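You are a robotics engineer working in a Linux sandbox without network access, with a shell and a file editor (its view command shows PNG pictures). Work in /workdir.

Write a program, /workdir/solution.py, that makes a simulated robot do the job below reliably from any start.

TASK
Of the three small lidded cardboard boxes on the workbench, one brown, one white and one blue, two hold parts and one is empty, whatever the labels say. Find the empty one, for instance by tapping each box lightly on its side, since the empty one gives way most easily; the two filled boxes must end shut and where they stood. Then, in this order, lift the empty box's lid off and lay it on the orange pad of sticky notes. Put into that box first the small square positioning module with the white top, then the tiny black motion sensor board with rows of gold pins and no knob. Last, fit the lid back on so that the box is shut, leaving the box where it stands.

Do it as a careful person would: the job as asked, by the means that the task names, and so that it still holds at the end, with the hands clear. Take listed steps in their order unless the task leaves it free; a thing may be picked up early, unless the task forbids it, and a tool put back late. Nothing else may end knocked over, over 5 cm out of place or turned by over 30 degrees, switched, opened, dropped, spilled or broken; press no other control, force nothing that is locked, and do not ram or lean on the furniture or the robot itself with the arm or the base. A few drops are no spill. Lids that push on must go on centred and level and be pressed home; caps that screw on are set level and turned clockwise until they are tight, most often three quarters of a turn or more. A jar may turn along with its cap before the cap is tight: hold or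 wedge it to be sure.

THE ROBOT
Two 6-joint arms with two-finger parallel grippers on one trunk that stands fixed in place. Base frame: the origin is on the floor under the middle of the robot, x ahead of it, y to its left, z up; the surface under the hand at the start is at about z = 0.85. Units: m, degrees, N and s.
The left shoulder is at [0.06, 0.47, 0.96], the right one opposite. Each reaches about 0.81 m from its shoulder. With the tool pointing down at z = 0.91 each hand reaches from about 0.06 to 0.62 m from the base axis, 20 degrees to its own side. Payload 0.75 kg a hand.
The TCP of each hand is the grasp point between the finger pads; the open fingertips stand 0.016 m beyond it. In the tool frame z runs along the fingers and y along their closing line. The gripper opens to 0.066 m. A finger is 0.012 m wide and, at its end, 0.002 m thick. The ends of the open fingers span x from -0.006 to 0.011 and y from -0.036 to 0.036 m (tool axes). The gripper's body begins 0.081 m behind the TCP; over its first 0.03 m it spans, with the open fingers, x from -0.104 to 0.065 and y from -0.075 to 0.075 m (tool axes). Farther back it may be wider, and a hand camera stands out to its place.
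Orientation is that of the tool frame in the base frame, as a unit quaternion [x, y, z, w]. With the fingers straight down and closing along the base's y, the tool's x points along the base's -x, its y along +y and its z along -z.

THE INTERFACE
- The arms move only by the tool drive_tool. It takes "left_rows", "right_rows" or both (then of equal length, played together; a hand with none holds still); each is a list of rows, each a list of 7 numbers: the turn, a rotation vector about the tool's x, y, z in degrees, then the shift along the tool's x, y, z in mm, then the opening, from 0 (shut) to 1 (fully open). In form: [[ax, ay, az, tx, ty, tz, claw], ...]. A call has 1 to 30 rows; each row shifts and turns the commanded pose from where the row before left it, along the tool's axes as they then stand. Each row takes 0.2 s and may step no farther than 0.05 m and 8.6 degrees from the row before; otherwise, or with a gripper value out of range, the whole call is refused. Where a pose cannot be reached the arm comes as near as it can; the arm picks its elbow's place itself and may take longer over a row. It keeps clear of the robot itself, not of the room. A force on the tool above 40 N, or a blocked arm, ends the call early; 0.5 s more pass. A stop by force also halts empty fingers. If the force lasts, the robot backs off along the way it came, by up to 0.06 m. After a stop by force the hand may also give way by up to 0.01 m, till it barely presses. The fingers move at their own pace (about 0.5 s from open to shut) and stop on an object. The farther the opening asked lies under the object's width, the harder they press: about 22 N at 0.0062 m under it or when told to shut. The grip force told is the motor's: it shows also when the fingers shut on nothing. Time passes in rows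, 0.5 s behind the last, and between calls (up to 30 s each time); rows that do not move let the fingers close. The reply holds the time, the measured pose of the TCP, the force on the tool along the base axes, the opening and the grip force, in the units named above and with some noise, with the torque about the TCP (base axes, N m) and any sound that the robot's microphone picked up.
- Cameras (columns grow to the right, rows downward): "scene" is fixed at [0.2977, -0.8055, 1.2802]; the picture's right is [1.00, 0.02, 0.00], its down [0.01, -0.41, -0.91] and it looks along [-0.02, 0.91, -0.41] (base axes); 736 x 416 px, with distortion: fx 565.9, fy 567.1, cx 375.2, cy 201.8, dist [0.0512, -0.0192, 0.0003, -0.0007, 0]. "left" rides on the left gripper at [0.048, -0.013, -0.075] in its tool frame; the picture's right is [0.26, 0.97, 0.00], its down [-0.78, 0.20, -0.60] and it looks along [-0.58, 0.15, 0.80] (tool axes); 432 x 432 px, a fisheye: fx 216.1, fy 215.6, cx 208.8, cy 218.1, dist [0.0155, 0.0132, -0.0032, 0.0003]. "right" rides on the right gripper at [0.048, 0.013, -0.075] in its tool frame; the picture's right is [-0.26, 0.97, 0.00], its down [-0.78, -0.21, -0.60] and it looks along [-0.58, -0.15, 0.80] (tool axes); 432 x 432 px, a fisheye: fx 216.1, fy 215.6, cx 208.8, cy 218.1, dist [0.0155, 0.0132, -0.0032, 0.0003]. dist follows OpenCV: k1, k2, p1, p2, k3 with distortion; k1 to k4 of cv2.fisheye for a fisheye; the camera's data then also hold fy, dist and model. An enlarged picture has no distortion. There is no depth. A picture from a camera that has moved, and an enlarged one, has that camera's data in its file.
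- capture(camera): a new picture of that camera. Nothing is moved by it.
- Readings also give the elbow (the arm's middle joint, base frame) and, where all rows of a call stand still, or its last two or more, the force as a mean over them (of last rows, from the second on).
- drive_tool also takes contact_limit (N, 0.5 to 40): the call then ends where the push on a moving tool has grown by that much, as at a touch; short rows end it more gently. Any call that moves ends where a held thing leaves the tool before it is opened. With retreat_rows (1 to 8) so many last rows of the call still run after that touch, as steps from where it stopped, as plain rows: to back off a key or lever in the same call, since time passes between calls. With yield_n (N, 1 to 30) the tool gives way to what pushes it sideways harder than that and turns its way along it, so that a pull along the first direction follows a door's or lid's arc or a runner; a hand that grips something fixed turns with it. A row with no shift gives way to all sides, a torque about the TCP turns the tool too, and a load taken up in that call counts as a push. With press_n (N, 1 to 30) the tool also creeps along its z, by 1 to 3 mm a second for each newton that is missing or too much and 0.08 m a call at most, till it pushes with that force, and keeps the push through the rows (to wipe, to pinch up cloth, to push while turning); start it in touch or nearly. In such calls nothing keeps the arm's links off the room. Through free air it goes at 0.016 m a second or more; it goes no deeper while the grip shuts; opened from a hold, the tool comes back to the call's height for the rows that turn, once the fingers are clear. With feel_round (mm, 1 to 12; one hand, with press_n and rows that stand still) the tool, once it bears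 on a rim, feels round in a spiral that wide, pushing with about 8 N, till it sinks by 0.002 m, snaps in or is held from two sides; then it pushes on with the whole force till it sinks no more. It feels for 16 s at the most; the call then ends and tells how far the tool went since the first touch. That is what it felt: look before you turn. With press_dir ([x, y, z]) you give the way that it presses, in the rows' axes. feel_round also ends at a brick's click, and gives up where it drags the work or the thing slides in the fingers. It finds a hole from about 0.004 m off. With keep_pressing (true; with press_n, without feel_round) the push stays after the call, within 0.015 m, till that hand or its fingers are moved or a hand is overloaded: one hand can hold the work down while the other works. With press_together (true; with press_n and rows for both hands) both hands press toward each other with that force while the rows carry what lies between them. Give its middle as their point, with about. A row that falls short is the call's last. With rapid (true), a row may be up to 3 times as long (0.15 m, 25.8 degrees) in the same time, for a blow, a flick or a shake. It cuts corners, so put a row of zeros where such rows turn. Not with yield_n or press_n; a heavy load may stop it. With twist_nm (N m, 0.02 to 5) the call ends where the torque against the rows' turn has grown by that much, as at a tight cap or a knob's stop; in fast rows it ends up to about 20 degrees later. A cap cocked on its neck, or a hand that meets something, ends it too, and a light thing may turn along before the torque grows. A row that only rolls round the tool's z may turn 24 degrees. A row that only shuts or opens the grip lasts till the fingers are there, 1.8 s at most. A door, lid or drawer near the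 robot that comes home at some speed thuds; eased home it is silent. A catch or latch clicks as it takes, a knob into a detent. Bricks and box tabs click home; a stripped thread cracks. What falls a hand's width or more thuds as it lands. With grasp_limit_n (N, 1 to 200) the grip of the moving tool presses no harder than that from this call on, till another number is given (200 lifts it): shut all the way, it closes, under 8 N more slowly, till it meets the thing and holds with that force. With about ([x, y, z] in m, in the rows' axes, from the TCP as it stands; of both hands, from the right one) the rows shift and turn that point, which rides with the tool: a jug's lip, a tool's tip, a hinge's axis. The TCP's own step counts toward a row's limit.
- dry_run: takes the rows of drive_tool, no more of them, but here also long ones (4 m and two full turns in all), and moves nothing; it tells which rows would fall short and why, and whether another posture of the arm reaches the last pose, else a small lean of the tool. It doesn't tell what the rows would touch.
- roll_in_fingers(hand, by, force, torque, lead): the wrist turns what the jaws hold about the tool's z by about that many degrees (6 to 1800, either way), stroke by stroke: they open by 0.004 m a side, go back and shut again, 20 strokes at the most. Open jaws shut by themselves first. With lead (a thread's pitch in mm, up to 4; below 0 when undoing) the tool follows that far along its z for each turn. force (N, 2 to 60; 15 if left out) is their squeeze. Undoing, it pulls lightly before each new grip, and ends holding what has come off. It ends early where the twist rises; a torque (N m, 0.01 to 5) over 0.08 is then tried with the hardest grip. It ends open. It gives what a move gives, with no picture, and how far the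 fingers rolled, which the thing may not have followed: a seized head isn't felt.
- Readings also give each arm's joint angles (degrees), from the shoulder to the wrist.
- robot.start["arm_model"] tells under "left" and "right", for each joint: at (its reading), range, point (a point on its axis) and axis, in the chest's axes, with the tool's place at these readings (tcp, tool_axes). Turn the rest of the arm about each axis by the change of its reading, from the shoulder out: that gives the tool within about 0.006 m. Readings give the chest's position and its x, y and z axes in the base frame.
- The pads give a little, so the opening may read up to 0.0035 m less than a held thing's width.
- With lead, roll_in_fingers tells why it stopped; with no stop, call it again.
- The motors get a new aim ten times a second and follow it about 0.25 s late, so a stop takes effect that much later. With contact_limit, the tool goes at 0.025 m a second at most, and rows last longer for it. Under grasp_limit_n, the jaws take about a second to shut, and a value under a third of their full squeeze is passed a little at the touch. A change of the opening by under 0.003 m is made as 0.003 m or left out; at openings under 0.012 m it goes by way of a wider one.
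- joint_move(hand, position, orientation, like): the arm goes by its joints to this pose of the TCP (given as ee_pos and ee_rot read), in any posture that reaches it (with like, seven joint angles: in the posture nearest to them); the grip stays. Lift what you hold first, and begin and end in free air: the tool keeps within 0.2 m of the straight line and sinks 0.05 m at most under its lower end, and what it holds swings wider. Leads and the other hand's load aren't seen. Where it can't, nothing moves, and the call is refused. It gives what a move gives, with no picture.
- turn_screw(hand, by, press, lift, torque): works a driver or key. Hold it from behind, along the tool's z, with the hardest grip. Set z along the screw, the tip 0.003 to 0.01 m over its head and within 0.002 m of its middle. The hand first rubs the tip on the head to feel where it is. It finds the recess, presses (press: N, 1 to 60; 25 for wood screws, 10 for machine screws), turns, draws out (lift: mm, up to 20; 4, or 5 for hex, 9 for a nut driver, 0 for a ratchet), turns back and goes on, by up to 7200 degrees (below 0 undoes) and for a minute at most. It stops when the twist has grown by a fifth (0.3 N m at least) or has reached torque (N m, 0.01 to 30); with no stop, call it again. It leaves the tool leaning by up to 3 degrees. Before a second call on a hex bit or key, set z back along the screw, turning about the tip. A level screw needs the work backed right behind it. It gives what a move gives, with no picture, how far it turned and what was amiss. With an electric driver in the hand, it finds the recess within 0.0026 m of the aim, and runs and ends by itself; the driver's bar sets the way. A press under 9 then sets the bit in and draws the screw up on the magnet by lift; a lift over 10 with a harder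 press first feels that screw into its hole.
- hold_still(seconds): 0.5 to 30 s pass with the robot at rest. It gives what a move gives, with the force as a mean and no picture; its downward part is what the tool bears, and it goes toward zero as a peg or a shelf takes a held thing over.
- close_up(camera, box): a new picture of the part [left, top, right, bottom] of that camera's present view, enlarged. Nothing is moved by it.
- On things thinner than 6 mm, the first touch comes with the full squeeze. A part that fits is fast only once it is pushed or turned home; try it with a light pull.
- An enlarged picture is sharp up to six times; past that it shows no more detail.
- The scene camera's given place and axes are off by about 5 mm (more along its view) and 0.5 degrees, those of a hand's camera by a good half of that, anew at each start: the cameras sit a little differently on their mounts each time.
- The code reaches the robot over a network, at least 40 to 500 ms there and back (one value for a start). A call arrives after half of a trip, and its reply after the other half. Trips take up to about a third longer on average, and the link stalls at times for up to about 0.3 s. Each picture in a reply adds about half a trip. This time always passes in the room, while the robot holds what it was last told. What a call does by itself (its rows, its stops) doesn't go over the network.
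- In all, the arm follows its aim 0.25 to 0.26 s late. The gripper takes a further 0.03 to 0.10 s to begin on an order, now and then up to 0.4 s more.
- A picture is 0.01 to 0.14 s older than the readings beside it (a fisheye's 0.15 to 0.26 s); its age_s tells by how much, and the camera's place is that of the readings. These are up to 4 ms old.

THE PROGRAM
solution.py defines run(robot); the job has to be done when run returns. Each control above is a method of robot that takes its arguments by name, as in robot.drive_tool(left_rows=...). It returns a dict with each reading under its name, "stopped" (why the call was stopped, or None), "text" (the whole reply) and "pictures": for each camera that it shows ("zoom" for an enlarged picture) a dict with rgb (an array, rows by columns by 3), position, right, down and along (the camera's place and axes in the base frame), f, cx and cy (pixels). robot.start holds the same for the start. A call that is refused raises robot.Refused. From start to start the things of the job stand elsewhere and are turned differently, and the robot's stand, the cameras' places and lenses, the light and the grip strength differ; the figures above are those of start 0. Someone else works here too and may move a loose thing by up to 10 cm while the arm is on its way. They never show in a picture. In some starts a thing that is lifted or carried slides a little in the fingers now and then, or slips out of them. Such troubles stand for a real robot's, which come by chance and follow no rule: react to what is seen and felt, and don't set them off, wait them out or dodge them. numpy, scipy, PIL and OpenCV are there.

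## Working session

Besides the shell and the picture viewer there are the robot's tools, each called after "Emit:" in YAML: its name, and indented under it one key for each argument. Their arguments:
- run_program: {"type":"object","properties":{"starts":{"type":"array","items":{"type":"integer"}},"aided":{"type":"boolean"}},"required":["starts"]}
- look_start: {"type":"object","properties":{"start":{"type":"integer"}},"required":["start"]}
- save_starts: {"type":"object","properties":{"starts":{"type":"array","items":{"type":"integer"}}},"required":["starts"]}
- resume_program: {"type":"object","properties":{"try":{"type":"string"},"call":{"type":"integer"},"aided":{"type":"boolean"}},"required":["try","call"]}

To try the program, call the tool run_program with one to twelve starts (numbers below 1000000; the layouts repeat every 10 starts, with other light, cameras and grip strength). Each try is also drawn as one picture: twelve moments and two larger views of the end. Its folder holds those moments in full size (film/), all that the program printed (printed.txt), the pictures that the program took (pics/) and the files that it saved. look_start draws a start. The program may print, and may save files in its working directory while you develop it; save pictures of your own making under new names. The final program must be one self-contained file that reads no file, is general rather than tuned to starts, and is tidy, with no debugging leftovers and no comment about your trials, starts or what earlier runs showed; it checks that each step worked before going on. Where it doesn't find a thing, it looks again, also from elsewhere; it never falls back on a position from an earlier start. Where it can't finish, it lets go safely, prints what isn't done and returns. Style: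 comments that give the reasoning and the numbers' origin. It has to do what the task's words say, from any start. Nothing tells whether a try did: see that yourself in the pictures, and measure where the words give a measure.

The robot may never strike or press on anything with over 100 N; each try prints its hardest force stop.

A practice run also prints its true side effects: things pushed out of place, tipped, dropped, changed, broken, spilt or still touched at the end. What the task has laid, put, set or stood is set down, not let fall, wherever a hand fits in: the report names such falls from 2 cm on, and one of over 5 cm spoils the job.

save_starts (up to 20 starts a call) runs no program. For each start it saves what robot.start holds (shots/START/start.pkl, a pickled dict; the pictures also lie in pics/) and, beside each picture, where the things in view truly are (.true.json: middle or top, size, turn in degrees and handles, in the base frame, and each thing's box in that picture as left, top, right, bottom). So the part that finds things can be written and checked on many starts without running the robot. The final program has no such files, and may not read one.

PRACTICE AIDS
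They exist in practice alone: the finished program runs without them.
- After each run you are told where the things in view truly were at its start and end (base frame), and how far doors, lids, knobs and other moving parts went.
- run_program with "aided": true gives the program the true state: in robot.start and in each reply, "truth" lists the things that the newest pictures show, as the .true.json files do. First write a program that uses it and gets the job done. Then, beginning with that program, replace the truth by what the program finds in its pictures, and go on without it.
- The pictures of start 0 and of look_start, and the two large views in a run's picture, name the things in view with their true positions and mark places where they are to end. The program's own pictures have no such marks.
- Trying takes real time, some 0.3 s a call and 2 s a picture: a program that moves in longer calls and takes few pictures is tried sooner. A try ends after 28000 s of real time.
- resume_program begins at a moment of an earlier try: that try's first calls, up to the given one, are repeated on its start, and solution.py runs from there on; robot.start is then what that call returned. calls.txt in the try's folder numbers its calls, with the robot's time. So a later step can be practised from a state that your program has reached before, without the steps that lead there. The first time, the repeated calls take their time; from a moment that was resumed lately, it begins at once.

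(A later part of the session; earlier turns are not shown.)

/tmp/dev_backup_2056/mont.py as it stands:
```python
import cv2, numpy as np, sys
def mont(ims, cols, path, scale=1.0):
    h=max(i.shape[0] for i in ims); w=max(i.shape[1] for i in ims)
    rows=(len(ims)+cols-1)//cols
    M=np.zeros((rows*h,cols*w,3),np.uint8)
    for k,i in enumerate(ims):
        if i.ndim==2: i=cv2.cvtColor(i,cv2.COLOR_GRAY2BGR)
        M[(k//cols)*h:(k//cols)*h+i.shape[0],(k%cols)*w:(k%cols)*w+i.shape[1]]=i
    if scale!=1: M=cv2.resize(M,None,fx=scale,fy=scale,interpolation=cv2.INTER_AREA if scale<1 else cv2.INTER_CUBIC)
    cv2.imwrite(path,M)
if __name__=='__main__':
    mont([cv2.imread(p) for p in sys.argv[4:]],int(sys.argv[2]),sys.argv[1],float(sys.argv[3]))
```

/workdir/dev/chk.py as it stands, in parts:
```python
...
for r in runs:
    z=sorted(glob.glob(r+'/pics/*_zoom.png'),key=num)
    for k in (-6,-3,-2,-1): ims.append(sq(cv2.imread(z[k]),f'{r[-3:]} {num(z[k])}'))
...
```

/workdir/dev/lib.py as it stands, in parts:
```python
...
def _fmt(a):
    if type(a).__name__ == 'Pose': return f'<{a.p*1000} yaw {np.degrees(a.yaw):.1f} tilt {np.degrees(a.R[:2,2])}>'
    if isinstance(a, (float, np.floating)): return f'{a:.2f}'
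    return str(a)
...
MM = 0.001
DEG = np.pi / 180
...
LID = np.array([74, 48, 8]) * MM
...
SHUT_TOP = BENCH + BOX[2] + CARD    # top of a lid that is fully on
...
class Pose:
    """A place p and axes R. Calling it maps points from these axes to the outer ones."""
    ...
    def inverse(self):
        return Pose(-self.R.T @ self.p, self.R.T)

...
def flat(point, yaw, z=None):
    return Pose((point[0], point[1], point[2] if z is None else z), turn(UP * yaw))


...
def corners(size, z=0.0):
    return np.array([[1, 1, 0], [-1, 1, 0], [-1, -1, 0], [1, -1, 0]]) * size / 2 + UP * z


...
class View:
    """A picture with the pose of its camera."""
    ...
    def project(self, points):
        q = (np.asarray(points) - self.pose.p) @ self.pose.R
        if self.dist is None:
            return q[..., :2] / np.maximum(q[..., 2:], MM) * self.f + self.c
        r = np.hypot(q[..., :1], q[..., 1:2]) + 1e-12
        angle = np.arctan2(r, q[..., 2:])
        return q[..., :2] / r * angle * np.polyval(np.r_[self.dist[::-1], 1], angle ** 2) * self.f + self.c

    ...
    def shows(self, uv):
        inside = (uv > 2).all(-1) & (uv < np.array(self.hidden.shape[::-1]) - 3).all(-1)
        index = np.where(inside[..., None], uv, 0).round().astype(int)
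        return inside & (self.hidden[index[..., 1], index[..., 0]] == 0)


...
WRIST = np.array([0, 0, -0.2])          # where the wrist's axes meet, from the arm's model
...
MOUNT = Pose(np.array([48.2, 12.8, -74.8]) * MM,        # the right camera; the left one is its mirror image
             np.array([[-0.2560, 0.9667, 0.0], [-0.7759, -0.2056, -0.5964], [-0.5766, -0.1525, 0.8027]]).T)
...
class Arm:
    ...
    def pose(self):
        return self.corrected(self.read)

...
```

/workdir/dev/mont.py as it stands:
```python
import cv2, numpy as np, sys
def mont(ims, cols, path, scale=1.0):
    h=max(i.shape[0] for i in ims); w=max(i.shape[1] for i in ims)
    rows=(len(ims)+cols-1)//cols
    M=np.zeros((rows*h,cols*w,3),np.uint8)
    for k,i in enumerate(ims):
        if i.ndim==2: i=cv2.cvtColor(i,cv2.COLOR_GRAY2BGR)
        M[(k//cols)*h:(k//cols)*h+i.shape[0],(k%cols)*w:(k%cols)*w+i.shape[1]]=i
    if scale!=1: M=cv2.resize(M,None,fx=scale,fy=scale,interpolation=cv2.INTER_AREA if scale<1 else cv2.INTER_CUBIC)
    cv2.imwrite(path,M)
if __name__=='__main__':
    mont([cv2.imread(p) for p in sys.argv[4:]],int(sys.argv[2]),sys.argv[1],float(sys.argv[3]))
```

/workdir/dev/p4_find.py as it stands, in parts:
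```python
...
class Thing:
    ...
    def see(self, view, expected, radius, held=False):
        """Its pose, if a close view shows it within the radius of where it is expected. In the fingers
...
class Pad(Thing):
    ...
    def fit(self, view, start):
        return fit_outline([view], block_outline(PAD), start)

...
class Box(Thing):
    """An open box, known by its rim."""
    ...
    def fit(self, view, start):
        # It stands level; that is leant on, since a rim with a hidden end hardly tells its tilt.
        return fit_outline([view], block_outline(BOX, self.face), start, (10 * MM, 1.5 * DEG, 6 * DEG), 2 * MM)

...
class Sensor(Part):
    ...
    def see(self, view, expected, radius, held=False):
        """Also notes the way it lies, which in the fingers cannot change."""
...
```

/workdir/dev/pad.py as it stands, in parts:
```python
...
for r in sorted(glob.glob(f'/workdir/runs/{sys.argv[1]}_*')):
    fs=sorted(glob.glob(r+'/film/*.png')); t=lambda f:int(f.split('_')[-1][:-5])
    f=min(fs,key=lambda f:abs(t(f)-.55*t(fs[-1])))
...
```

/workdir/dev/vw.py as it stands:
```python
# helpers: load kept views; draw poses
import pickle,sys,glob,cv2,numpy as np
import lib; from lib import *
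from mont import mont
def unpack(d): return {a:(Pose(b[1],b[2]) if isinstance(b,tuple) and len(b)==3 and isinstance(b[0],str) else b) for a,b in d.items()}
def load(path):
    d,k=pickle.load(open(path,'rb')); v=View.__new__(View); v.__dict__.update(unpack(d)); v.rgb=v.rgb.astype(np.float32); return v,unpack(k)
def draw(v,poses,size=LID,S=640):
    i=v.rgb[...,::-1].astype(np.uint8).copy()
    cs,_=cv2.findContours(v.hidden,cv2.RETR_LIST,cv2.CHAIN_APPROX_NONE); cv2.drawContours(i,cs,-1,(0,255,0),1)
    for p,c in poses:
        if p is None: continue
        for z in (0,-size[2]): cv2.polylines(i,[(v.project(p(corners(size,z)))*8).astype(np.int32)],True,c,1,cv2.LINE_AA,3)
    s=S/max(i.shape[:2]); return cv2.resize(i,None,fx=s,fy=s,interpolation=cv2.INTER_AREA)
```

View /workdir/dev/m1.png

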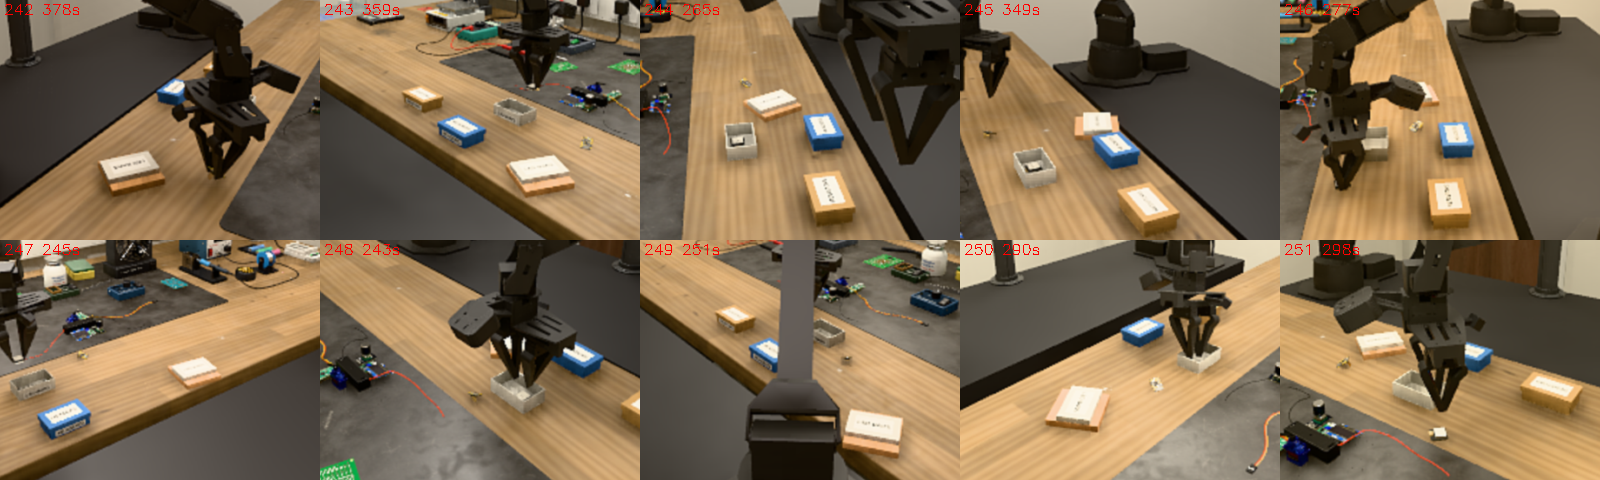

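Emit:
run_program:
  starts: [252,253,254,255,256,257,258,259,260,261]

```text
start 252: the program ran to its end; ended at 790 s after 529 calls; force stops 0; side effects: none; picture: runs/072_start252/film.png
truly, at the start (base frame, m): 
truly, at the end (base frame, m): box lid middle [0.379, -0.038, 0.869], turned -90.0 degrees; sticky notes middle [0.312, -0.309, 0.855], turned 141.0 degrees; parts box middle [0.379, -0.038, 0.861], turned -90.0 degrees; motion sensor board middle [0.378, -0.053, 0.858], turned 89.0 degrees; probe lead middle [0.542, 0.524, 0.857]; brass tip cleaner middle [0.56, -0.51, 0.863], turned -90.0 degrees; solder wire middle [0.538, -0.602, 0.876]; iron cord middle [0.551, -0.582, 0.857]; solder spool middle [0.57, -0.605, 0.888], turned to -0.0 degrees (shut 0.0, open 360.0); soldering iron middle [0.629, -0.425, 0.891], turned 0.0 degrees; box lid middle [0.28, 0.121, 0.869], turned -90.0 degrees; parts box middle [0.28, 0.121, 0.861], turned -90.0 degrees; solder reel stand middle [0.57, -0.605, 0.874], turned -90.0 degrees; probe lead middle [0.61, 0.495, 0.86]; test probe middle [0.615, 0.365, 0.857], turned -90.0 degrees; red lead middle [0.503, 0.145, 0.865]
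truly, parts that move: servo tester switch turns from -12 (shut) to 12 (open) degrees: -12 at the start, -12 to -12 on the way, -12 at the end; encoder knob turns from 0 (shut) to 360 (open) degrees: 0 at the start, 0 to 0 on the way, 0 at the end; solder spool turns from 0 (shut) to 360 (open) degrees: -0 at the start, -0 to -0 on the way, -0 at the end; servo tester dial turns from -90 (shut) to 90 (open) degrees: 0 at the start, 0 to 0 on the way, 0 at the end
The white box is empty.
Trouble: the right arm was stopped: stopped in row 8 (right hand): the held thing left the tool; the commanded pose is now the measured one.
Trouble: the fingers had no room at the white lid, so it was pushed clear.
Trouble: the white lid does not sit right on the white box.
Trouble: the white lid does not sit right on the white box.
Done: both parts are in the white box, and all three boxes are shut.

start 253: the program ran to its end; ended at 469 s after 316 calls; force stops 0; side effects: none; picture: runs/072_start253/film.png
truly, at the start (base frame, m): box lid middle [0.38, 0.044, 0.869], turned -90.0 degrees; sticky notes middle [0.256, -0.132, 0.855], turned -22.0 degrees; positioning module middle [0.328, 0.102, 0.853], turned 42.0 degrees; parts box middle [0.38, 0.044, 0.861], turned -90.0 degrees; motion sensor board middle [0.392, -0.116, 0.856], turned -65.0 degrees; box lid middle [0.25, 0.044, 0.869], turned -90.0 degrees; parts box middle [0.25, 0.044, 0.861], turned -90.0 degrees; box lid middle [0.28, 0.204, 0.869], turned -90.0 degrees; black lead middle [0.499, -0.083, 0.864]; parts box middle [0.28, 0.204, 0.861], turned -90.0 degrees; encoder knob middle [0.509, -0.031, 0.875], turned to 0.0 degrees (shut 0.0, open 360.0); servo plug middle [0.573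, -0.236, 0.853], turned 0.0 degrees; servo lead middle [0.561, -0.118, 0.856]; rotary encoder middle [0.513, -0.031, 0.859], turned -87.0 degrees; charger board middle [0.516, -0.01, 0.854], turned -89.0 degrees; servo tester switch middle [0.644, -0.231, 0.88], turned to -12.0 degrees (shut -12.0, open 12.0)
truly, at the end (base frame, m): box lid middle [0.38, 0.044, 0.869], turned -91.0 degrees; sticky notes middle [0.256, -0.132, 0.855], turned -22.0 degrees; positioning module middle [0.38, 0.03, 0.855], turned 0.0 degrees; parts box middle [0.38, 0.043, 0.861], turned -91.0 degrees; motion sensor board middle [0.379, 0.061, 0.858], turned -94.0 degrees; box lid middle [0.28, 0.204, 0.869], turned -90.0 degrees; parts box middle [0.28, 0.204, 0.861], turned -90.0 degrees; probe lead middle [0.542, 0.474, 0.857]; brass tip cleaner middle [0.56, -0.56, 0.863], turned -90.0 degrees; solder wire middle [0.538, -0.652, 0.876]; soldering iron middle [0.629, -0.475, 0.891], turned 0.0 degrees; iron cord middle [0.551, -0.632, 0.857]; probe lead middle [0.61, 0.445, 0.86]; solder spool middle [0.57, -0.655, 0.888], turned to -0.0 degrees (shut 0.0, open 360.0); solder reel stand middle [0.57, -0.655, 0.874], turned -90.0 degrees; test probe middle [0.615, 0.315, 0.857], turned -90.0 degrees
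truly, parts that move: encoder knob turns from 0 (shut) to 360 (open) degrees: 0 at the start, 0 to 0 on the way, 0 at the end; servo tester switch turns from -12 (shut) to 12 (open) degrees: -12 at the start, -12 to -12 on the way, -12 at the end; solder spool turns from 0 (shut) to 360 (open) degrees: -0 at the start, -0 to -0 on the way, -0 at the end
The white box is empty.
Done: both parts are in the white box, and all three boxes are shut.

start 254: the program ran to its end; ended at 395 s after 269 calls; force stops 0; side effects: none; picture: runs/072_start254/film.png
truly, at the start (base frame, m): 
truly, at the end (base frame, m): box lid middle [0.38, 0.112, 0.869], turned -90.0 degrees; sticky notes middle [0.315, -0.007, 0.855], turned -66.0 degrees; positioning module middle [0.381, 0.102, 0.855], turned 180.0 degrees; parts box middle [0.38, 0.112, 0.861], turned -90.0 degrees; motion sensor board middle [0.378, 0.126, 0.858], turned -91.0 degrees; box lid middle [0.28, 0.271, 0.869], turned -90.0 degrees; parts box middle [0.28, 0.271, 0.861], turned -90.0 degrees; probe lead middle [0.542, 0.424, 0.857]; brass tip cleaner middle [0.56, -0.61, 0.863], turned -90.0 degrees; soldering iron middle [0.629, -0.525, 0.891], turned 0.0 degrees; probe lead middle [0.61, 0.395, 0.86]; box lid middle [0.25, 0.111, 0.869], turned -90.0 degrees; parts box middle [0.25, 0.111, 0.861], turned -90.0 degrees; solder wire middle [0.538, -0.702, 0.876]; header board middle [0.63, -0.395, 0.858], turned -90.0 degrees; iron cord middle [0.552, -0.682, 0.857]
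The white box is empty.
Done: both parts are in the white box, and all three boxes are shut.

start 255: the program ran to its end; ended at 879 s after 594 calls; force stops 0; side effects: parts box lid was pushed out of place; picture: runs/072_start255/film.png
truly, at the start (base frame, m): 
truly, at the end (base frame, m): box lid middle [0.379, -0.057, 0.869], turned -90.0 degrees; sticky notes middle [0.239, -0.156, 0.855], turned -21.0 degrees; positioning module middle [0.374, -0.067, 0.855], turned 77.0 degrees; parts box middle [0.38, -0.057, 0.861], turned -90.0 degrees; probe lead middle [0.542, 0.524, 0.857]; brass tip cleaner middle [0.56, -0.51, 0.863], turned -90.0 degrees; solder wire middle [0.538, -0.602, 0.876]; iron cord middle [0.552, -0.582, 0.857]; solder spool middle [0.57, -0.605, 0.888], turned to -0.0 degrees (shut 0.0, open 360.0); soldering iron middle [0.629, -0.425, 0.891], turned 0.0 degrees; solder reel stand middle [0.57, -0.605, 0.874], turned -90.0 degrees; probe lead middle [0.61, 0.495, 0.86]; box lid middle [0.28, 0.105, 0.869], turned -90.0 degrees; test probe middle [0.615, 0.365, 0.857], turned -90.0 degrees; parts box middle [0.28, 0.105, 0.861], turned -90.0 degrees; red lead middle [0.503, 0.145, 0.865]
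truly, parts that move: encoder knob turns from 0 (shut) to 360 (open) degrees: 0 at the start, 0 to 0 on the way, 0 at the end; solder spool turns from 0 (shut) to 360 (open) degrees: -0 at the start, -0 to -0 on the way, -0 at the end; minus contact spring slides from 0 (shut) to 2 (open) mm: -0 at the start, -0 to -0 on the way, -0 at the end; servo tester switch turns from -12 (shut) to 12 (open) degrees: -12 at the start, -12 to -12 on the way, -12 at the end; servo tester dial turns from -90 (shut) to 90 (open) degrees: 0 at the start, 0 to 0 on the way, 0 at the end
Trouble: the right arm was stopped: stopped in row 11 (right hand): the held thing left the tool; the commanded pose is now the measured one.
Trouble: the right arm was stopped: stopped in row 5 (right hand): the held thing left the tool; the commanded pose is now the measured one.
The white box is empty.
Trouble: the white lid does not sit right on the white box.
Trouble: the white lid does not sit right on the white box.
Trouble: the blue lid does not sit right on the blue box.
Done: both parts are in the white box, and all three boxes are shut.

start 256: the program ran to its end; ended at 382 s after 270 calls; force stops 0; side effects: none; picture: runs/072_start256/film.png
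truly, at the start (base frame, m): box lid middle [0.38, 0.191, 0.869], turned -90.0 degrees; sticky notes middle [0.305, 0.008, 0.855], turned -172.0 degrees; positioning module middle [0.421, 0.283, 0.853], turned -79.0 degrees; parts box middle [0.38, 0.191, 0.861], turned -90.0 degrees; motion sensor board middle [0.407, 0.111, 0.856], turned 137.0 degrees; box lid middle [0.28, 0.351, 0.869], turned -90.0 degrees; parts box middle [0.28, 0.351, 0.861], turned -90.0 degrees; brass tip cleaner middle [0.56, -0.56, 0.863], turned -90.0 degrees; box lid middle [0.25, 0.191, 0.869], turned -90.0 degrees; soldering iron middle [0.629, -0.475, 0.891], turned 0.0 degrees; parts box middle [0.25, 0.191, 0.861], turned -90.0 degrees; iron cord middle [0.552, -0.632, 0.857]; solder reel stand middle [0.57, -0.655, 0.874], turned -90.0 degrees; header board middle [0.63, -0.345, 0.858], turned -90.0 degrees; iron rest middle [0.657, -0.475, 0.876], turned -90.0 degrees; servo plug middle [0.573, -0.236, 0.853], turned 0.0 degrees
truly, at the end (base frame, m): box lid middle [0.379, 0.191, 0.869], turned -90.0 degrees; sticky notes middle [0.305, 0.008, 0.855], turned -172.0 degrees; positioning module middle [0.38, 0.181, 0.855], turned -90.0 degrees; parts box middle [0.379, 0.19, 0.861], turned -90.0 degrees; motion sensor board middle [0.38, 0.207, 0.858], turned 179.0 degrees; box lid middle [0.28, 0.351, 0.869], turned -90.0 degrees; parts box middle [0.28, 0.351, 0.861], turned -90.0 degrees; box lid middle [0.25, 0.191, 0.869], turned -90.0 degrees; parts box middle [0.25, 0.191, 0.861], turned -90.0 degrees; probe lead middle [0.542, 0.474, 0.857]; brass tip cleaner middle [0.56, -0.56, 0.863], turned -90.0 degrees; soldering iron middle [0.629, -0.475, 0.891], turned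 0.0 degrees; iron cord middle [0.552, -0.632, 0.857]; probe lead middle [0.61, 0.445, 0.86]; solder spool middle [0.57, -0.655, 0.888], turned to -0.0 degrees (shut 0.0, open 360.0); solder reel stand middle [0.57, -0.655, 0.874], turned -90.0 degrees
truly, parts that move: solder spool turns from 0 (shut) to 360 (open) degrees: -0 at the start, -0 to -0 on the way, -0 at the end
The white box is empty.
Done: both parts are in the white box, and all three boxes are shut.

start 257: the program ran to its end; ended at 593 s after 332 calls; force stops 0; side effects: none; picture: runs/072_start257/film.png
truly, at the start (base frame, m): box lid middle [0.38, 0.237, 0.869], turned -90.0 degrees; sticky notes middle [0.238, -0.037, 0.855], turned -9.0 degrees; positioning module middle [0.447, 0.289, 0.853], turned 129.0 degrees; parts box middle [0.38, 0.237, 0.861], turned -90.0 degrees; motion sensor board middle [0.431, 0.107, 0.856], turned -39.0 degrees; brass tip cleaner middle [0.56, -0.51, 0.863], turned -90.0 degrees; box lid middle [0.28, 0.397, 0.869], turned -90.0 degrees; solder wire middle [0.538, -0.602, 0.876]; box lid middle [0.25, 0.237, 0.869], turned -90.0 degrees; iron cord middle [0.552, -0.582, 0.857]; parts box middle [0.28, 0.397, 0.861], turned -90.0 degrees; solder spool middle [0.57, -0.605, 0.888], turned to -0.0 degrees (shut 0.0, open 360.0); soldering iron middle [0.629, -0.425, 0.891], turned 0.0 degrees; parts box middle [0.25, 0.237, 0.861], turned -90.0 degrees; solder reel stand middle [0.57, -0.605, 0.874], turned -90.0 degrees; iron rest middle [0.657, -0.425, 0.876], turned -90.0 degrees
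truly, at the end (base frame, m): box lid middle [0.387, 0.237, 0.869], turned -92.0 degrees; sticky notes middle [0.238, -0.037, 0.855], turned -9.0 degrees; positioning module middle [0.378, 0.249, 0.855], turned 90.0 degrees; parts box middle [0.386, 0.237, 0.861], turned -91.0 degrees; motion sensor board middle [0.386, 0.219, 0.858], turned 0.0 degrees; box lid middle [0.28, 0.397, 0.869], turned -90.0 degrees; parts box middle [0.28, 0.397, 0.861], turned -90.0 degrees; box lid middle [0.25, 0.237, 0.869], turned -90.0 degrees; parts box middle [0.25, 0.237, 0.861], turned -90.0 degrees; brass tip cleaner middle [0.56, -0.51, 0.863], turned -90.0 degrees; solder wire middle [0.538, -0.602, 0.876]; iron cord middle [0.552, -0.582, 0.857]; solder spool middle [0.57, -0.605, 0.888], turned to -0.0 degrees (shut 0.0, open 360.0); soldering iron middle [0.629, -0.425, 0.891], turned 0.0 degrees; solder reel stand middle [0.57, -0.605, 0.874], turned -90.0 degrees; red lead middle [0.503, 0.145, 0.865]
truly, parts that move: solder spool turns from 0 (shut) to 360 (open) degrees: -0 at the start, -0 to -0 on the way, -0 at the end; servo tester switch turns from -12 (shut) to 12 (open) degrees: -12 at the start, -12 to -12 on the way, -12 at the end; servo tester dial turns from -90 (shut) to 90 (open) degrees: 0 at the start, 0 to 0 on the way, 0 at the end; encoder knob turns from 0 (shut) to 360 (open) degrees: 0 at the start, 0 to 0 on the way, 0 at the end
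The white box is empty.
Trouble: the motion sensor board is not where it was expected.
Done: both parts are in the white box, and all three boxes are shut.

start 258: the program ran to its end; ended at 505 s after 295 calls; force stops 0; side effects: none; picture: runs/072_start258/film.png
truly, at the start (base frame, m): box lid middle [0.38, 0.195, 0.869], turned -90.0 degrees; sticky notes middle [0.293, 0.091, 0.855], turned -40.0 degrees; positioning module middle [0.418, 0.274, 0.853], turned 63.0 degrees; parts box middle [0.38, 0.195, 0.861], turned -90.0 degrees; motion sensor board middle [0.433, 0.158, 0.856], turned -56.0 degrees; brass tip cleaner middle [0.56, -0.56, 0.863], turned -90.0 degrees; soldering iron middle [0.629, -0.475, 0.891], turned 0.0 degrees; solder wire middle [0.538, -0.652, 0.876]; iron cord middle [0.552, -0.632, 0.857]; box lid middle [0.28, 0.355, 0.869], turned -90.0 degrees; solder spool middle [0.57, -0.655, 0.888], turned to -0.0 degrees (shut 0.0, open 360.0); parts box middle [0.28, 0.355, 0.861], turned -90.0 degrees; solder reel stand middle [0.57, -0.655, 0.874], turned -90.0 degrees; header board middle [0.63, -0.345, 0.858], turned -90.0 degrees; iron rest middle [0.657, -0.475, 0.876], turned -90.0 degrees; box lid middle [0.25, 0.195, 0.869], turned -90.0 degrees
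truly, at the end (base frame, m): box lid middle [0.38, 0.195, 0.869], turned -89.0 degrees; sticky notes middle [0.293, 0.091, 0.855], turned -40.0 degrees; positioning module middle [0.375, 0.205, 0.855], turned 93.0 degrees; parts box middle [0.381, 0.195, 0.861], turned -89.0 degrees; motion sensor board middle [0.38, 0.179, 0.858], turned -90.0 degrees; box lid middle [0.28, 0.355, 0.869], turned -90.0 degrees; parts box middle [0.28, 0.355, 0.861], turned -90.0 degrees; box lid middle [0.25, 0.195, 0.869], turned -90.0 degrees; parts box middle [0.25, 0.195, 0.861], turned -90.0 degrees; probe lead middle [0.542, 0.474, 0.857]; brass tip cleaner middle [0.56, -0.56, 0.863], turned -90.0 degrees; solder wire middle [0.538, -0.652, 0.876]; soldering iron middle [0.629, -0.475, 0.891], turned 0.0 degrees; iron cord middle [0.552, -0.632, 0.857]; probe lead middle [0.61, 0.445, 0.86]; solder spool middle [0.57, -0.655, 0.888], turned to -0.0 degrees (shut 0.0, open 360.0)
truly, parts that move: solder spool turns from 0 (shut) to 360 (open) degrees: -0 at the start, -0 to -0 on the way, -0 at the end; encoder knob turns from 0 (shut) to 360 (open) degrees: 0 at the start, 0 to 0 on the way, 0 at the end; servo tester switch turns from -12 (shut) to 12 (open) degrees: -12 at the start, -12 to -12 on the way, -12 at the end; servo tester dial turns from -90 (shut) to 90 (open) degrees: 0 at the start, 0 to 0 on the way, 0 at the end
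The white box is empty.
Done: both parts are in the white box, and all three boxes are shut.

start 259: the program ran to its end; ended at 457 s after 300 calls; force stops 0; side effects: none; picture: runs/072_start259/film.png
truly, at the start (base frame, m): box lid middle [0.38, -0.19, 0.869], turned -90.0 degrees; sticky notes middle [0.239, -0.439, 0.855], turned -57.0 degrees; positioning module middle [0.434, -0.073, 0.853], turned 37.0 degrees; parts box middle [0.38, -0.19, 0.861], turned -90.0 degrees; motion sensor board middle [0.351, -0.277, 0.856], turned 148.0 degrees; probe lead middle [0.542, 0.424, 0.857]; probe lead middle [0.61, 0.395, 0.86]; meter dial middle [0.69, 0.45, 0.89], turned to -60.0 degrees (shut -60.0, open 60.0); hot plate switch middle [0.641, 0.647, 0.877], turned to -12.0 degrees (shut -12.0, open 12.0); multimeter middle [0.696, 0.45, 0.873], turned -90.0 degrees; soldering iron middle [0.629, -0.525, 0.891], turned 0.0 degrees; brass tip cleaner middle [0.56, -0.61, 0.863], turned -90.0 degrees; header board middle [0.63, -0.395, 0.858], turned -90.0 degrees; reflow hot plate middle [0.718, 0.605, 0.883], turned -90.0 degrees; solder wire middle [0.538, -0.702, 0.876]; servo plug middle [0.573, -0.286, 0.853], turned 0.0 degrees
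truly, at the end (base frame, m): box lid middle [0.379, -0.19, 0.869], turned -90.0 degrees; sticky notes middle [0.239, -0.439, 0.855], turned -57.0 degrees; parts box middle [0.379, -0.189, 0.861], turned -90.0 degrees; box lid middle [0.25, -0.19, 0.869], turned -90.0 degrees; probe lead middle [0.542, 0.424, 0.857]; parts box middle [0.25, -0.19, 0.861], turned -90.0 degrees; brass tip cleaner middle [0.56, -0.61, 0.863], turned -90.0 degrees; soldering iron middle [0.629, -0.525, 0.891], turned 0.0 degrees; probe lead middle [0.61, 0.395, 0.86]; servo plug middle [0.573, -0.286, 0.853], turned 0.0 degrees; solder wire middle [0.538, -0.702, 0.876]; header board middle [0.63, -0.395, 0.858], turned -90.0 degrees; iron cord middle [0.551, -0.682, 0.857]; solder spool middle [0.57, -0.705, 0.888], turned to -0.0 degrees (shut 0.0, open 360.0); test probe middle [0.615, 0.265, 0.857], turned -90.0 degrees; solder reel stand middle [0.57, -0.705, 0.874], turned -90.0 degrees
truly, parts that move: meter dial turns from -60 (shut) to 60 (open) degrees: -60 at the start, -60 to -60 on the way, -60 at the end; hot plate switch turns from -12 (shut) to 12 (open) degrees: -12 at the start, -12 to -12 on the way, -12 at the end; solder spool turns from 0 (shut) to 360 (open) degrees: -0 at the start, -0 to -0 on the way, -0 at the end; encoder knob turns from 0 (shut) to 360 (open) degrees: 0 at the start, 0 to 0 on the way, 0 at the end; servo tester switch turns from -12 (shut) to 12 (open) degrees: -12 at the start, -12 to -12 on the way, -12 at the end; servo tester dial turns from -90 (shut) to 90 (open) degrees: 0 at the start, 0 to 0 on the way, 0 at the end
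The white box is empty.
Done: both parts are in the white box, and all three boxes are shut.

start 260: the program ran to its end; ended at 807 s after 532 calls; force stops 0; side effects: none; picture: runs/072_start260/film.png
truly, at the start (base frame, m): box lid middle [0.43, -0.017, 0.869], turned -90.0 degrees; sticky notes middle [0.384, -0.257, 0.855], turned 122.0 degrees; positioning module middle [0.415, 0.071, 0.853], turned 20.0 degrees; parts box middle [0.43, -0.017, 0.861], turned -90.0 degrees; motion sensor board middle [0.426, -0.13, 0.856], turned 70.0 degrees; box lid middle [0.3, -0.017, 0.869], turned -90.0 degrees; parts box middle [0.3, -0.017, 0.861], turned -90.0 degrees; box lid middle [0.33, 0.143, 0.869], turned -90.0 degrees; parts box middle [0.33, 0.143, 0.861], turned -90.0 degrees; encoder knob middle [0.559, 0.019, 0.875], turned to 0.0 degrees (shut 0.0, open 360.0); black lead middle [0.549, -0.033, 0.864]; rotary encoder middle [0.563, 0.019, 0.859], turned -87.0 degrees; protective film middle [0.563, 0.062, 0.86], turned -88.0 degrees; display module middle [0.563, 0.066, 0.854], turned -88.0 degrees; red lead middle [0.553, 0.145, 0.865]; charger board middle [0.566, 0.04, 0.854], turned -89.0 degrees
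truly, at the end (base frame, m): box lid middle [0.426, -0.017, 0.869], turned -90.0 degrees; sticky notes middle [0.384, -0.257, 0.855], turned 122.0 degrees; positioning module middle [0.429, -0.033, 0.855], turned 0.0 degrees; parts box middle [0.427, -0.016, 0.861], turned -90.0 degrees; motion sensor board middle [0.426, 0.001, 0.858], turned 93.0 degrees; box lid middle [0.33, 0.143, 0.869], turned -90.0 degrees; parts box middle [0.33, 0.143, 0.861], turned -90.0 degrees; solder wire middle [0.588, -0.602, 0.876]; brass tip cleaner middle [0.61, -0.51, 0.863], turned -90.0 degrees; iron cord middle [0.602, -0.582, 0.857]; solder spool middle [0.62, -0.605, 0.888], turned to -0.0 degrees (shut 0.0, open 360.0); soldering iron middle [0.679, -0.425, 0.891], turned 0.0 degrees; solder reel stand middle [0.62, -0.605, 0.874], turned -90.0 degrees; test probe middle [0.665, 0.365, 0.857], turned -90.0 degrees
truly, parts that move: encoder knob turns from 0 (shut) to 360 (open) degrees: 0 at the start, 0 to 0 on the way, 0 at the end; solder spool turns from 0 (shut) to 360 (open) degrees: -0 at the start, -0 to -0 on the way, -0 at the end; servo tester switch turns from -12 (shut) to 12 (open) degrees: -12 at the start, -12 to -12 on the way, -12 at the end; servo tester dial turns from -90 (shut) to 90 (open) degrees: 0 at the start, 0 to 0 on the way, 0 at the end
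The white box is empty.
Trouble: the positioning module is not where it was expected.
Trouble: the white lid does not sit right on the white box.
Trouble: the white box is too far to get to in one go.
Trouble: the white lid does not sit right on the white box.
Done: both parts are in the white box, and all three boxes are shut.

start 261: the program ran to its end; ended at 534 s after 359 calls; force stops 0; side effects: none; picture: runs/072_start261/film.png
truly, at the start (base frame, m): box lid middle [0.38, 0.039, 0.869], turned -90.0 degrees; sticky notes middle [0.293, -0.118, 0.855], turned 144.0 degrees; positioning module middle [0.432, 0.132, 0.853], turned -139.0 degrees; parts box middle [0.38, 0.039, 0.861], turned -90.0 degrees; motion sensor board middle [0.378, -0.123, 0.856], turned 39.0 degrees; box lid middle [0.25, 0.039, 0.869], turned -90.0 degrees; parts box middle [0.25, 0.039, 0.861], turned -90.0 degrees; box lid middle [0.28, 0.199, 0.869], turned -90.0 degrees; parts box middle [0.28, 0.199, 0.861], turned -90.0 degrees; red lead middle [0.503, 0.095, 0.865]; black lead middle [0.499, -0.083, 0.864]; encoder knob middle [0.509, -0.031, 0.875], turned to 0.0 degrees (shut 0.0, open 360.0); display module middle [0.513, 0.016, 0.854], turned -88.0 degrees; protective film middle [0.513, 0.012, 0.86], turned -88.0 degrees; rotary encoder middle [0.513, -0.031, 0.859], turned -87.0 degrees; charger board middle [0.516, -0.01, 0.854], turned -89.0 degrees
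truly, at the end (base frame, m): box lid middle [0.379, 0.039, 0.869], turned -89.0 degrees; sticky notes middle [0.293, -0.118, 0.855], turned 144.0 degrees; positioning module middle [0.38, 0.029, 0.855], turned -179.0 degrees; parts box middle [0.379, 0.039, 0.861], turned -89.0 degrees; motion sensor board middle [0.378, 0.057, 0.858], turned 91.0 degrees; box lid middle [0.28, 0.199, 0.869], turned -90.0 degrees; parts box middle [0.28, 0.199, 0.861], turned -90.0 degrees; probe lead middle [0.542, 0.474, 0.857]; brass tip cleaner middle [0.56, -0.56, 0.863], turned -90.0 degrees; solder wire middle [0.538, -0.652, 0.876]; soldering iron middle [0.629, -0.475, 0.891], turned 0.0 degrees; iron cord middle [0.551, -0.632, 0.857]; probe lead middle [0.61, 0.445, 0.86]; solder spool middle [0.57, -0.655, 0.888], turned to -0.0 degrees (shut 0.0, open 360.0); solder reel stand middle [0.57, -0.655, 0.874], turned -90.0 degrees; test probe middle [0.615, 0.315, 0.857], turned -90.0 degrees
truly, parts that move: encoder knob turns from 0 (shut) to 360 (open) degrees: 0 at the start, 0 to 0 on the way, 0 at the end; solder spool turns from 0 (shut) to 360 (open) degrees: -0 at the start, -0 to -0 on the way, -0 at the end; plus contact spring slides from 0 (shut) to 2 (open) mm: -0 at the start, -0 to -0 on the way, -0 at the end; servo tester switch turns from -12 (shut) to 12 (open) degrees: -12 at the start, -12 to -12 on the way, -12 at the end; servo tester dial turns from -90 (shut) to 90 (open) degrees: 0 at the start, 0 to 0 on the way, 0 at the end; meter dial turns from -60 (shut) to 60 (open) degrees: -60 at the start, -60 to -60 on the way, -60 at the end
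The white box is empty.
Done: both parts are in the white box, and all three boxes are shut.
```

```bash
cd /workdir/dev; python3 - <<'E'
import cv2,glob
from mont import mont
r='/workdir/runs/072_start255'
ims=[]
for f in sorted(glob.glob(r+'/film/*.png'))[3:]:
    i=cv2.resize(cv2.imread(f)[200:370,170:400],None,fx=1.3,fy=1.3,interpolation=cv2.INTER_CUBIC); cv2.putText(i,f.split('/')[-1],(3,14),0,.5,(0,0,255),1); ims.append(i)
num=lambda f:int(f.split('/')[-1].split('_')[0])
z=sorted(glob.glob(r+'/pics/*_zoom.png'),key=num)
for f in z[-11:]:
    i=cv2.imread(f); s=221/max(i.shape[:2]); i=cv2.resize(i,None,fx=s,fy=s,interpolation=cv2.INTER_AREA); cv2.putText(i,str(num(f)),(3,14),0,.5,(0,0,255),1); ims.append(i)
mont(ims,5,'m1.png')
E
```

```text
(no output)
```

View /workdir/dev/m1.png

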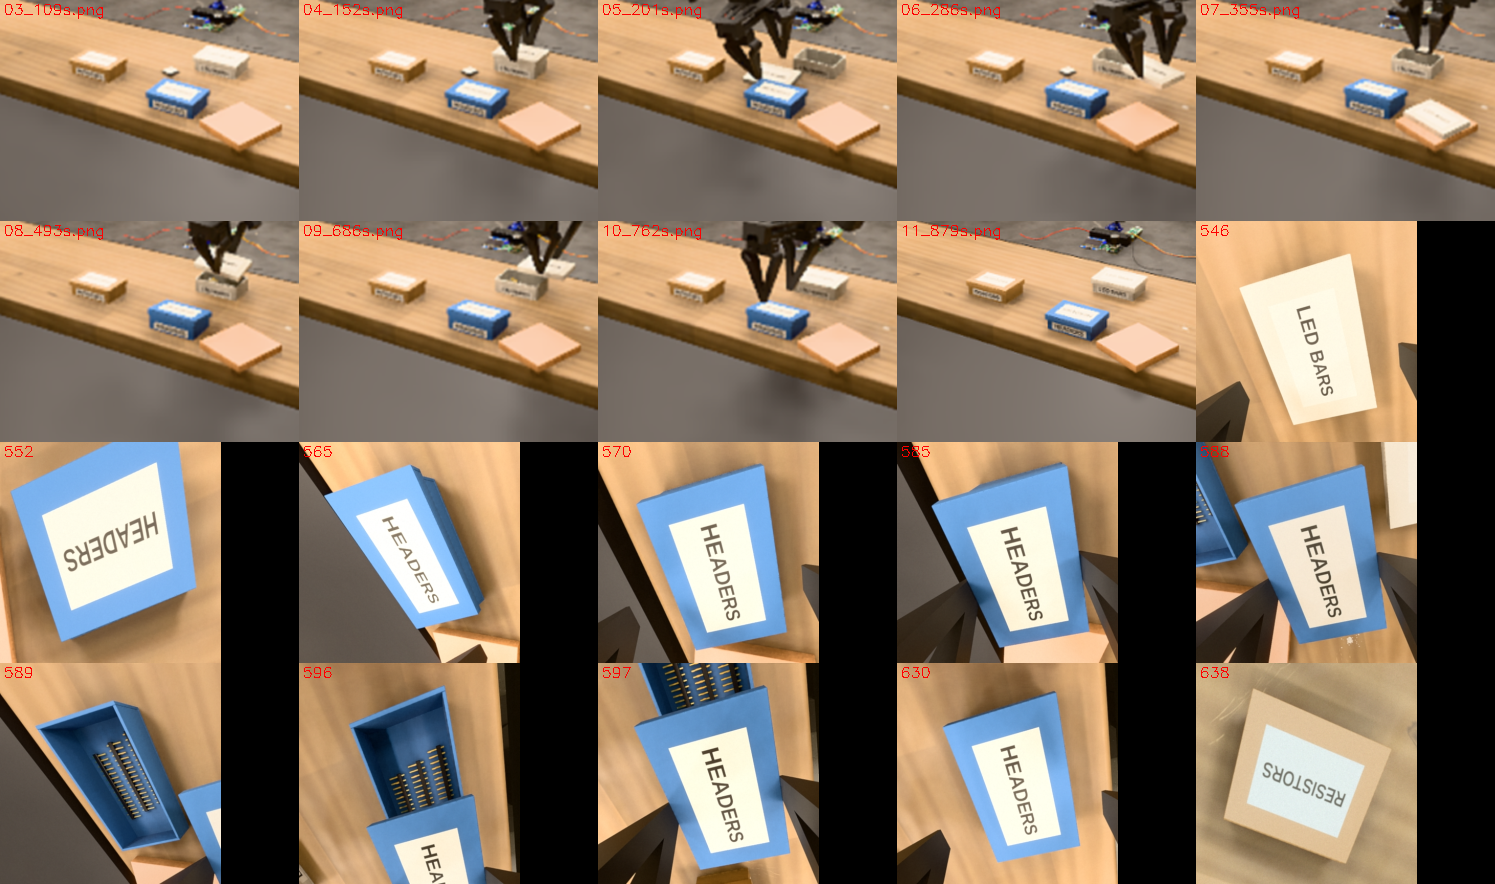

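```bash
cd /workdir/dev; cat > t50.py <<'E'
import json,glob,cv2,numpy as np
from vw import *
r='/workdir/runs/072_start255/pics/'
num=lambda f:int(f.split('/')[-1].split('_')[0])
def V(f):
    j=json.load(open(f[:-4]+'.json')); j['rgb']=cv2.imread(f)[...,::-1]
    return View(j,Pose(j['position'],np.array([j['right'],j['down'],j['along']]).T))
E=flat([.25,-.055,SHUT_TOP],90*DEG); ims=[]
for f in sorted(glob.glob(r+'*_zoom.png'),key=num):
    if 130<num(f)<550 or num(f)>552: continue
    v=V(f); uv=v.project(E.p)
    if not v.shows(uv): continue
    lid=Box('blue').lid; lid.rest=None; lid.lost=False
    p=lid.see(v,E,25*MM)
    if p: print(num(f),(v.pose.p/MM).round(),_fmt(p) if False else lib._fmt(p),round(lid.fit(v,p)[1],2),v.shows(v.project(p(corners(LID)))).sum()); ims.append(draw(v,[(p,(0,0,255))],S=300))
mont(ims,5,'m1.png')
for n in (585,588,589,596,630):
    v=V(r+f'{n}_zoom.png'); t=v.pose@MOUNT.inverse(); w=t(WRIST)-[.06,-.47,.96]
    print(n,(t.p/MM).round(),'roll',round((np.degrees(t.yaw-np.arctan2(w[1],w[0])))%360-180),'stretch',round(np.linalg.norm(w)/MM))
E
python3 t50.py
```

```text
79 [ 328.  -66. 1140.] <[244.  -46.8 885.8] yaw 85.1 tilt [ 3.7 -1.9]> 1.0 3
585 [254. -64. 913.] roll -156 stretch 491
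588 [ 320. -107.  917.] roll -147 stretch 478
589 [ 320. -107.  917.] roll -147 stretch 478
596 [250. -18. 917.] roll 17 stretch 521
630 [249. -58. 920.] roll 19 stretch 483
```

View /workdir/dev/m1.png

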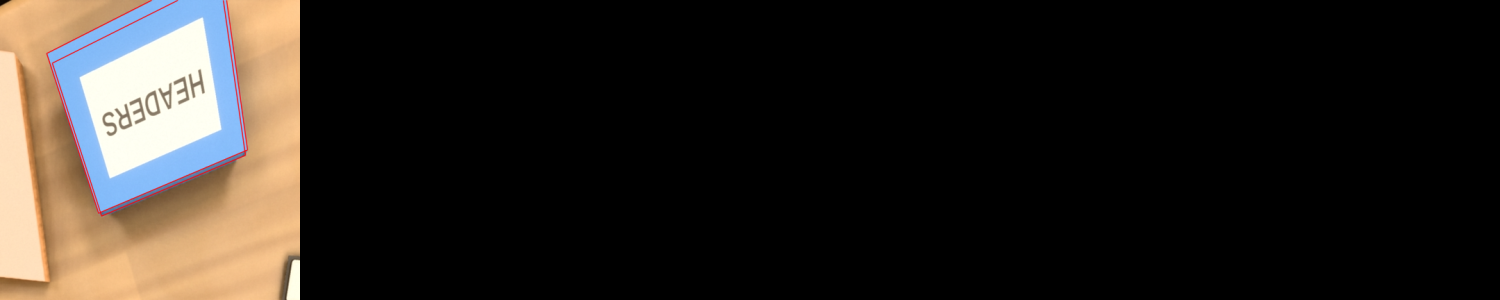

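```bash
cd /workdir/dev; ls; cmp final_071.py ../solution.py && echo same; wc -l head.txt p*.py; cat final.py build.sh
```

```text
L.sh
M.sh
N.sh
__pycache__
a1.py
a2.py
a3.py
a4.py
a5.py
a6.py
build.sh
ch.py
chk.py
core.py
e_ajar.py
e_at.py
e_back.py
e_ctl.py
e_drop.py
e_fit.py
e_fit2.py
e_flip.py
e_order.py
e_peek.py
e_play.py
e_res234.py
e_res234b.py
e_step.py
e_step2.py
e_step3.py
e_step4.py
ed.py
ex.py
ex2.py
final.py
final_056.py
final_057.py
final_065.py
final_071.py
head.txt
j.py
j2.py
j3.py
j4.py
j5.py
j6.py
last.py
last2.py
lay.py
lib.py
lib_old.py
m1.png
m2.png
mont.py
ov.py
p0_dev.py
p1_geometry.py
p2_vision.py
p3_arm.bak
p3_arm.py
p4_find.057
p4_find.065
p4_find.bak
p4_find.py
p5_job.057
p5_job.065
p5_job.bak
p5_job.py
pad.py
show.py
t1.py
t10.py
t11.py
t12.py
t13.py
t14.py
t15.py
t16.py
t17.py
t18.py
t19.py
t2.py
t20.py
t21.py
t22.py
t23.py
t24.py
t25.py
t26.py
t27.py
t28.py
t29.py
t3.py
t30.py
t31.py
t32.py
t33.py
t34.py
t35.py
t36.pk
t36.py
t37.pk
t37.py
t38.py
t39.py
t4.py
t40.py
t41.py
t42.py
t43.py
t44.py
t45.py
t46.py
t47.py
t48.py
t49.py
t5.py
t50.py
t6.py
t7.py
t8.py
t9.py
tidy.py
v.py
vw.py
x.py
same
   11 head.txt
   23 p0_dev.py
  128 p1_geometry.py
  183 p2_vision.py
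  282 p3_arm.py
  381 p4_find.py
  544 p5_job.py
    8 pad.py
 1560 total
# builds the final solution.py: no p0, no log/keep lines
import re,ast
head=open('head.txt').read()
parts=[open(f).read().strip('\n') for f in ('p1_geometry.py','p2_vision.py','p3_arm.py','p4_find.py','p5_job.py')]
t=head+'\n'+'\n\n\n'.join(parts)+'\n'
t='\n'.join(l.rstrip() for l in t.split('\n') if not re.search(r'(^\s*|: )(log|keep)\(',l) and 'view.read = ' not in l)
ast.parse(t)
open('../solution.py','w').write(t)
for n,l in enumerate(t.split('\n'),1):
    if len(l)>120: print(n,len(l),l.strip()[:150])
print(t.count('\n'),'lines')
cd /workdir/dev; cat p[0-9]_*.py > lib.py; cp lib.py ../solution.py
```

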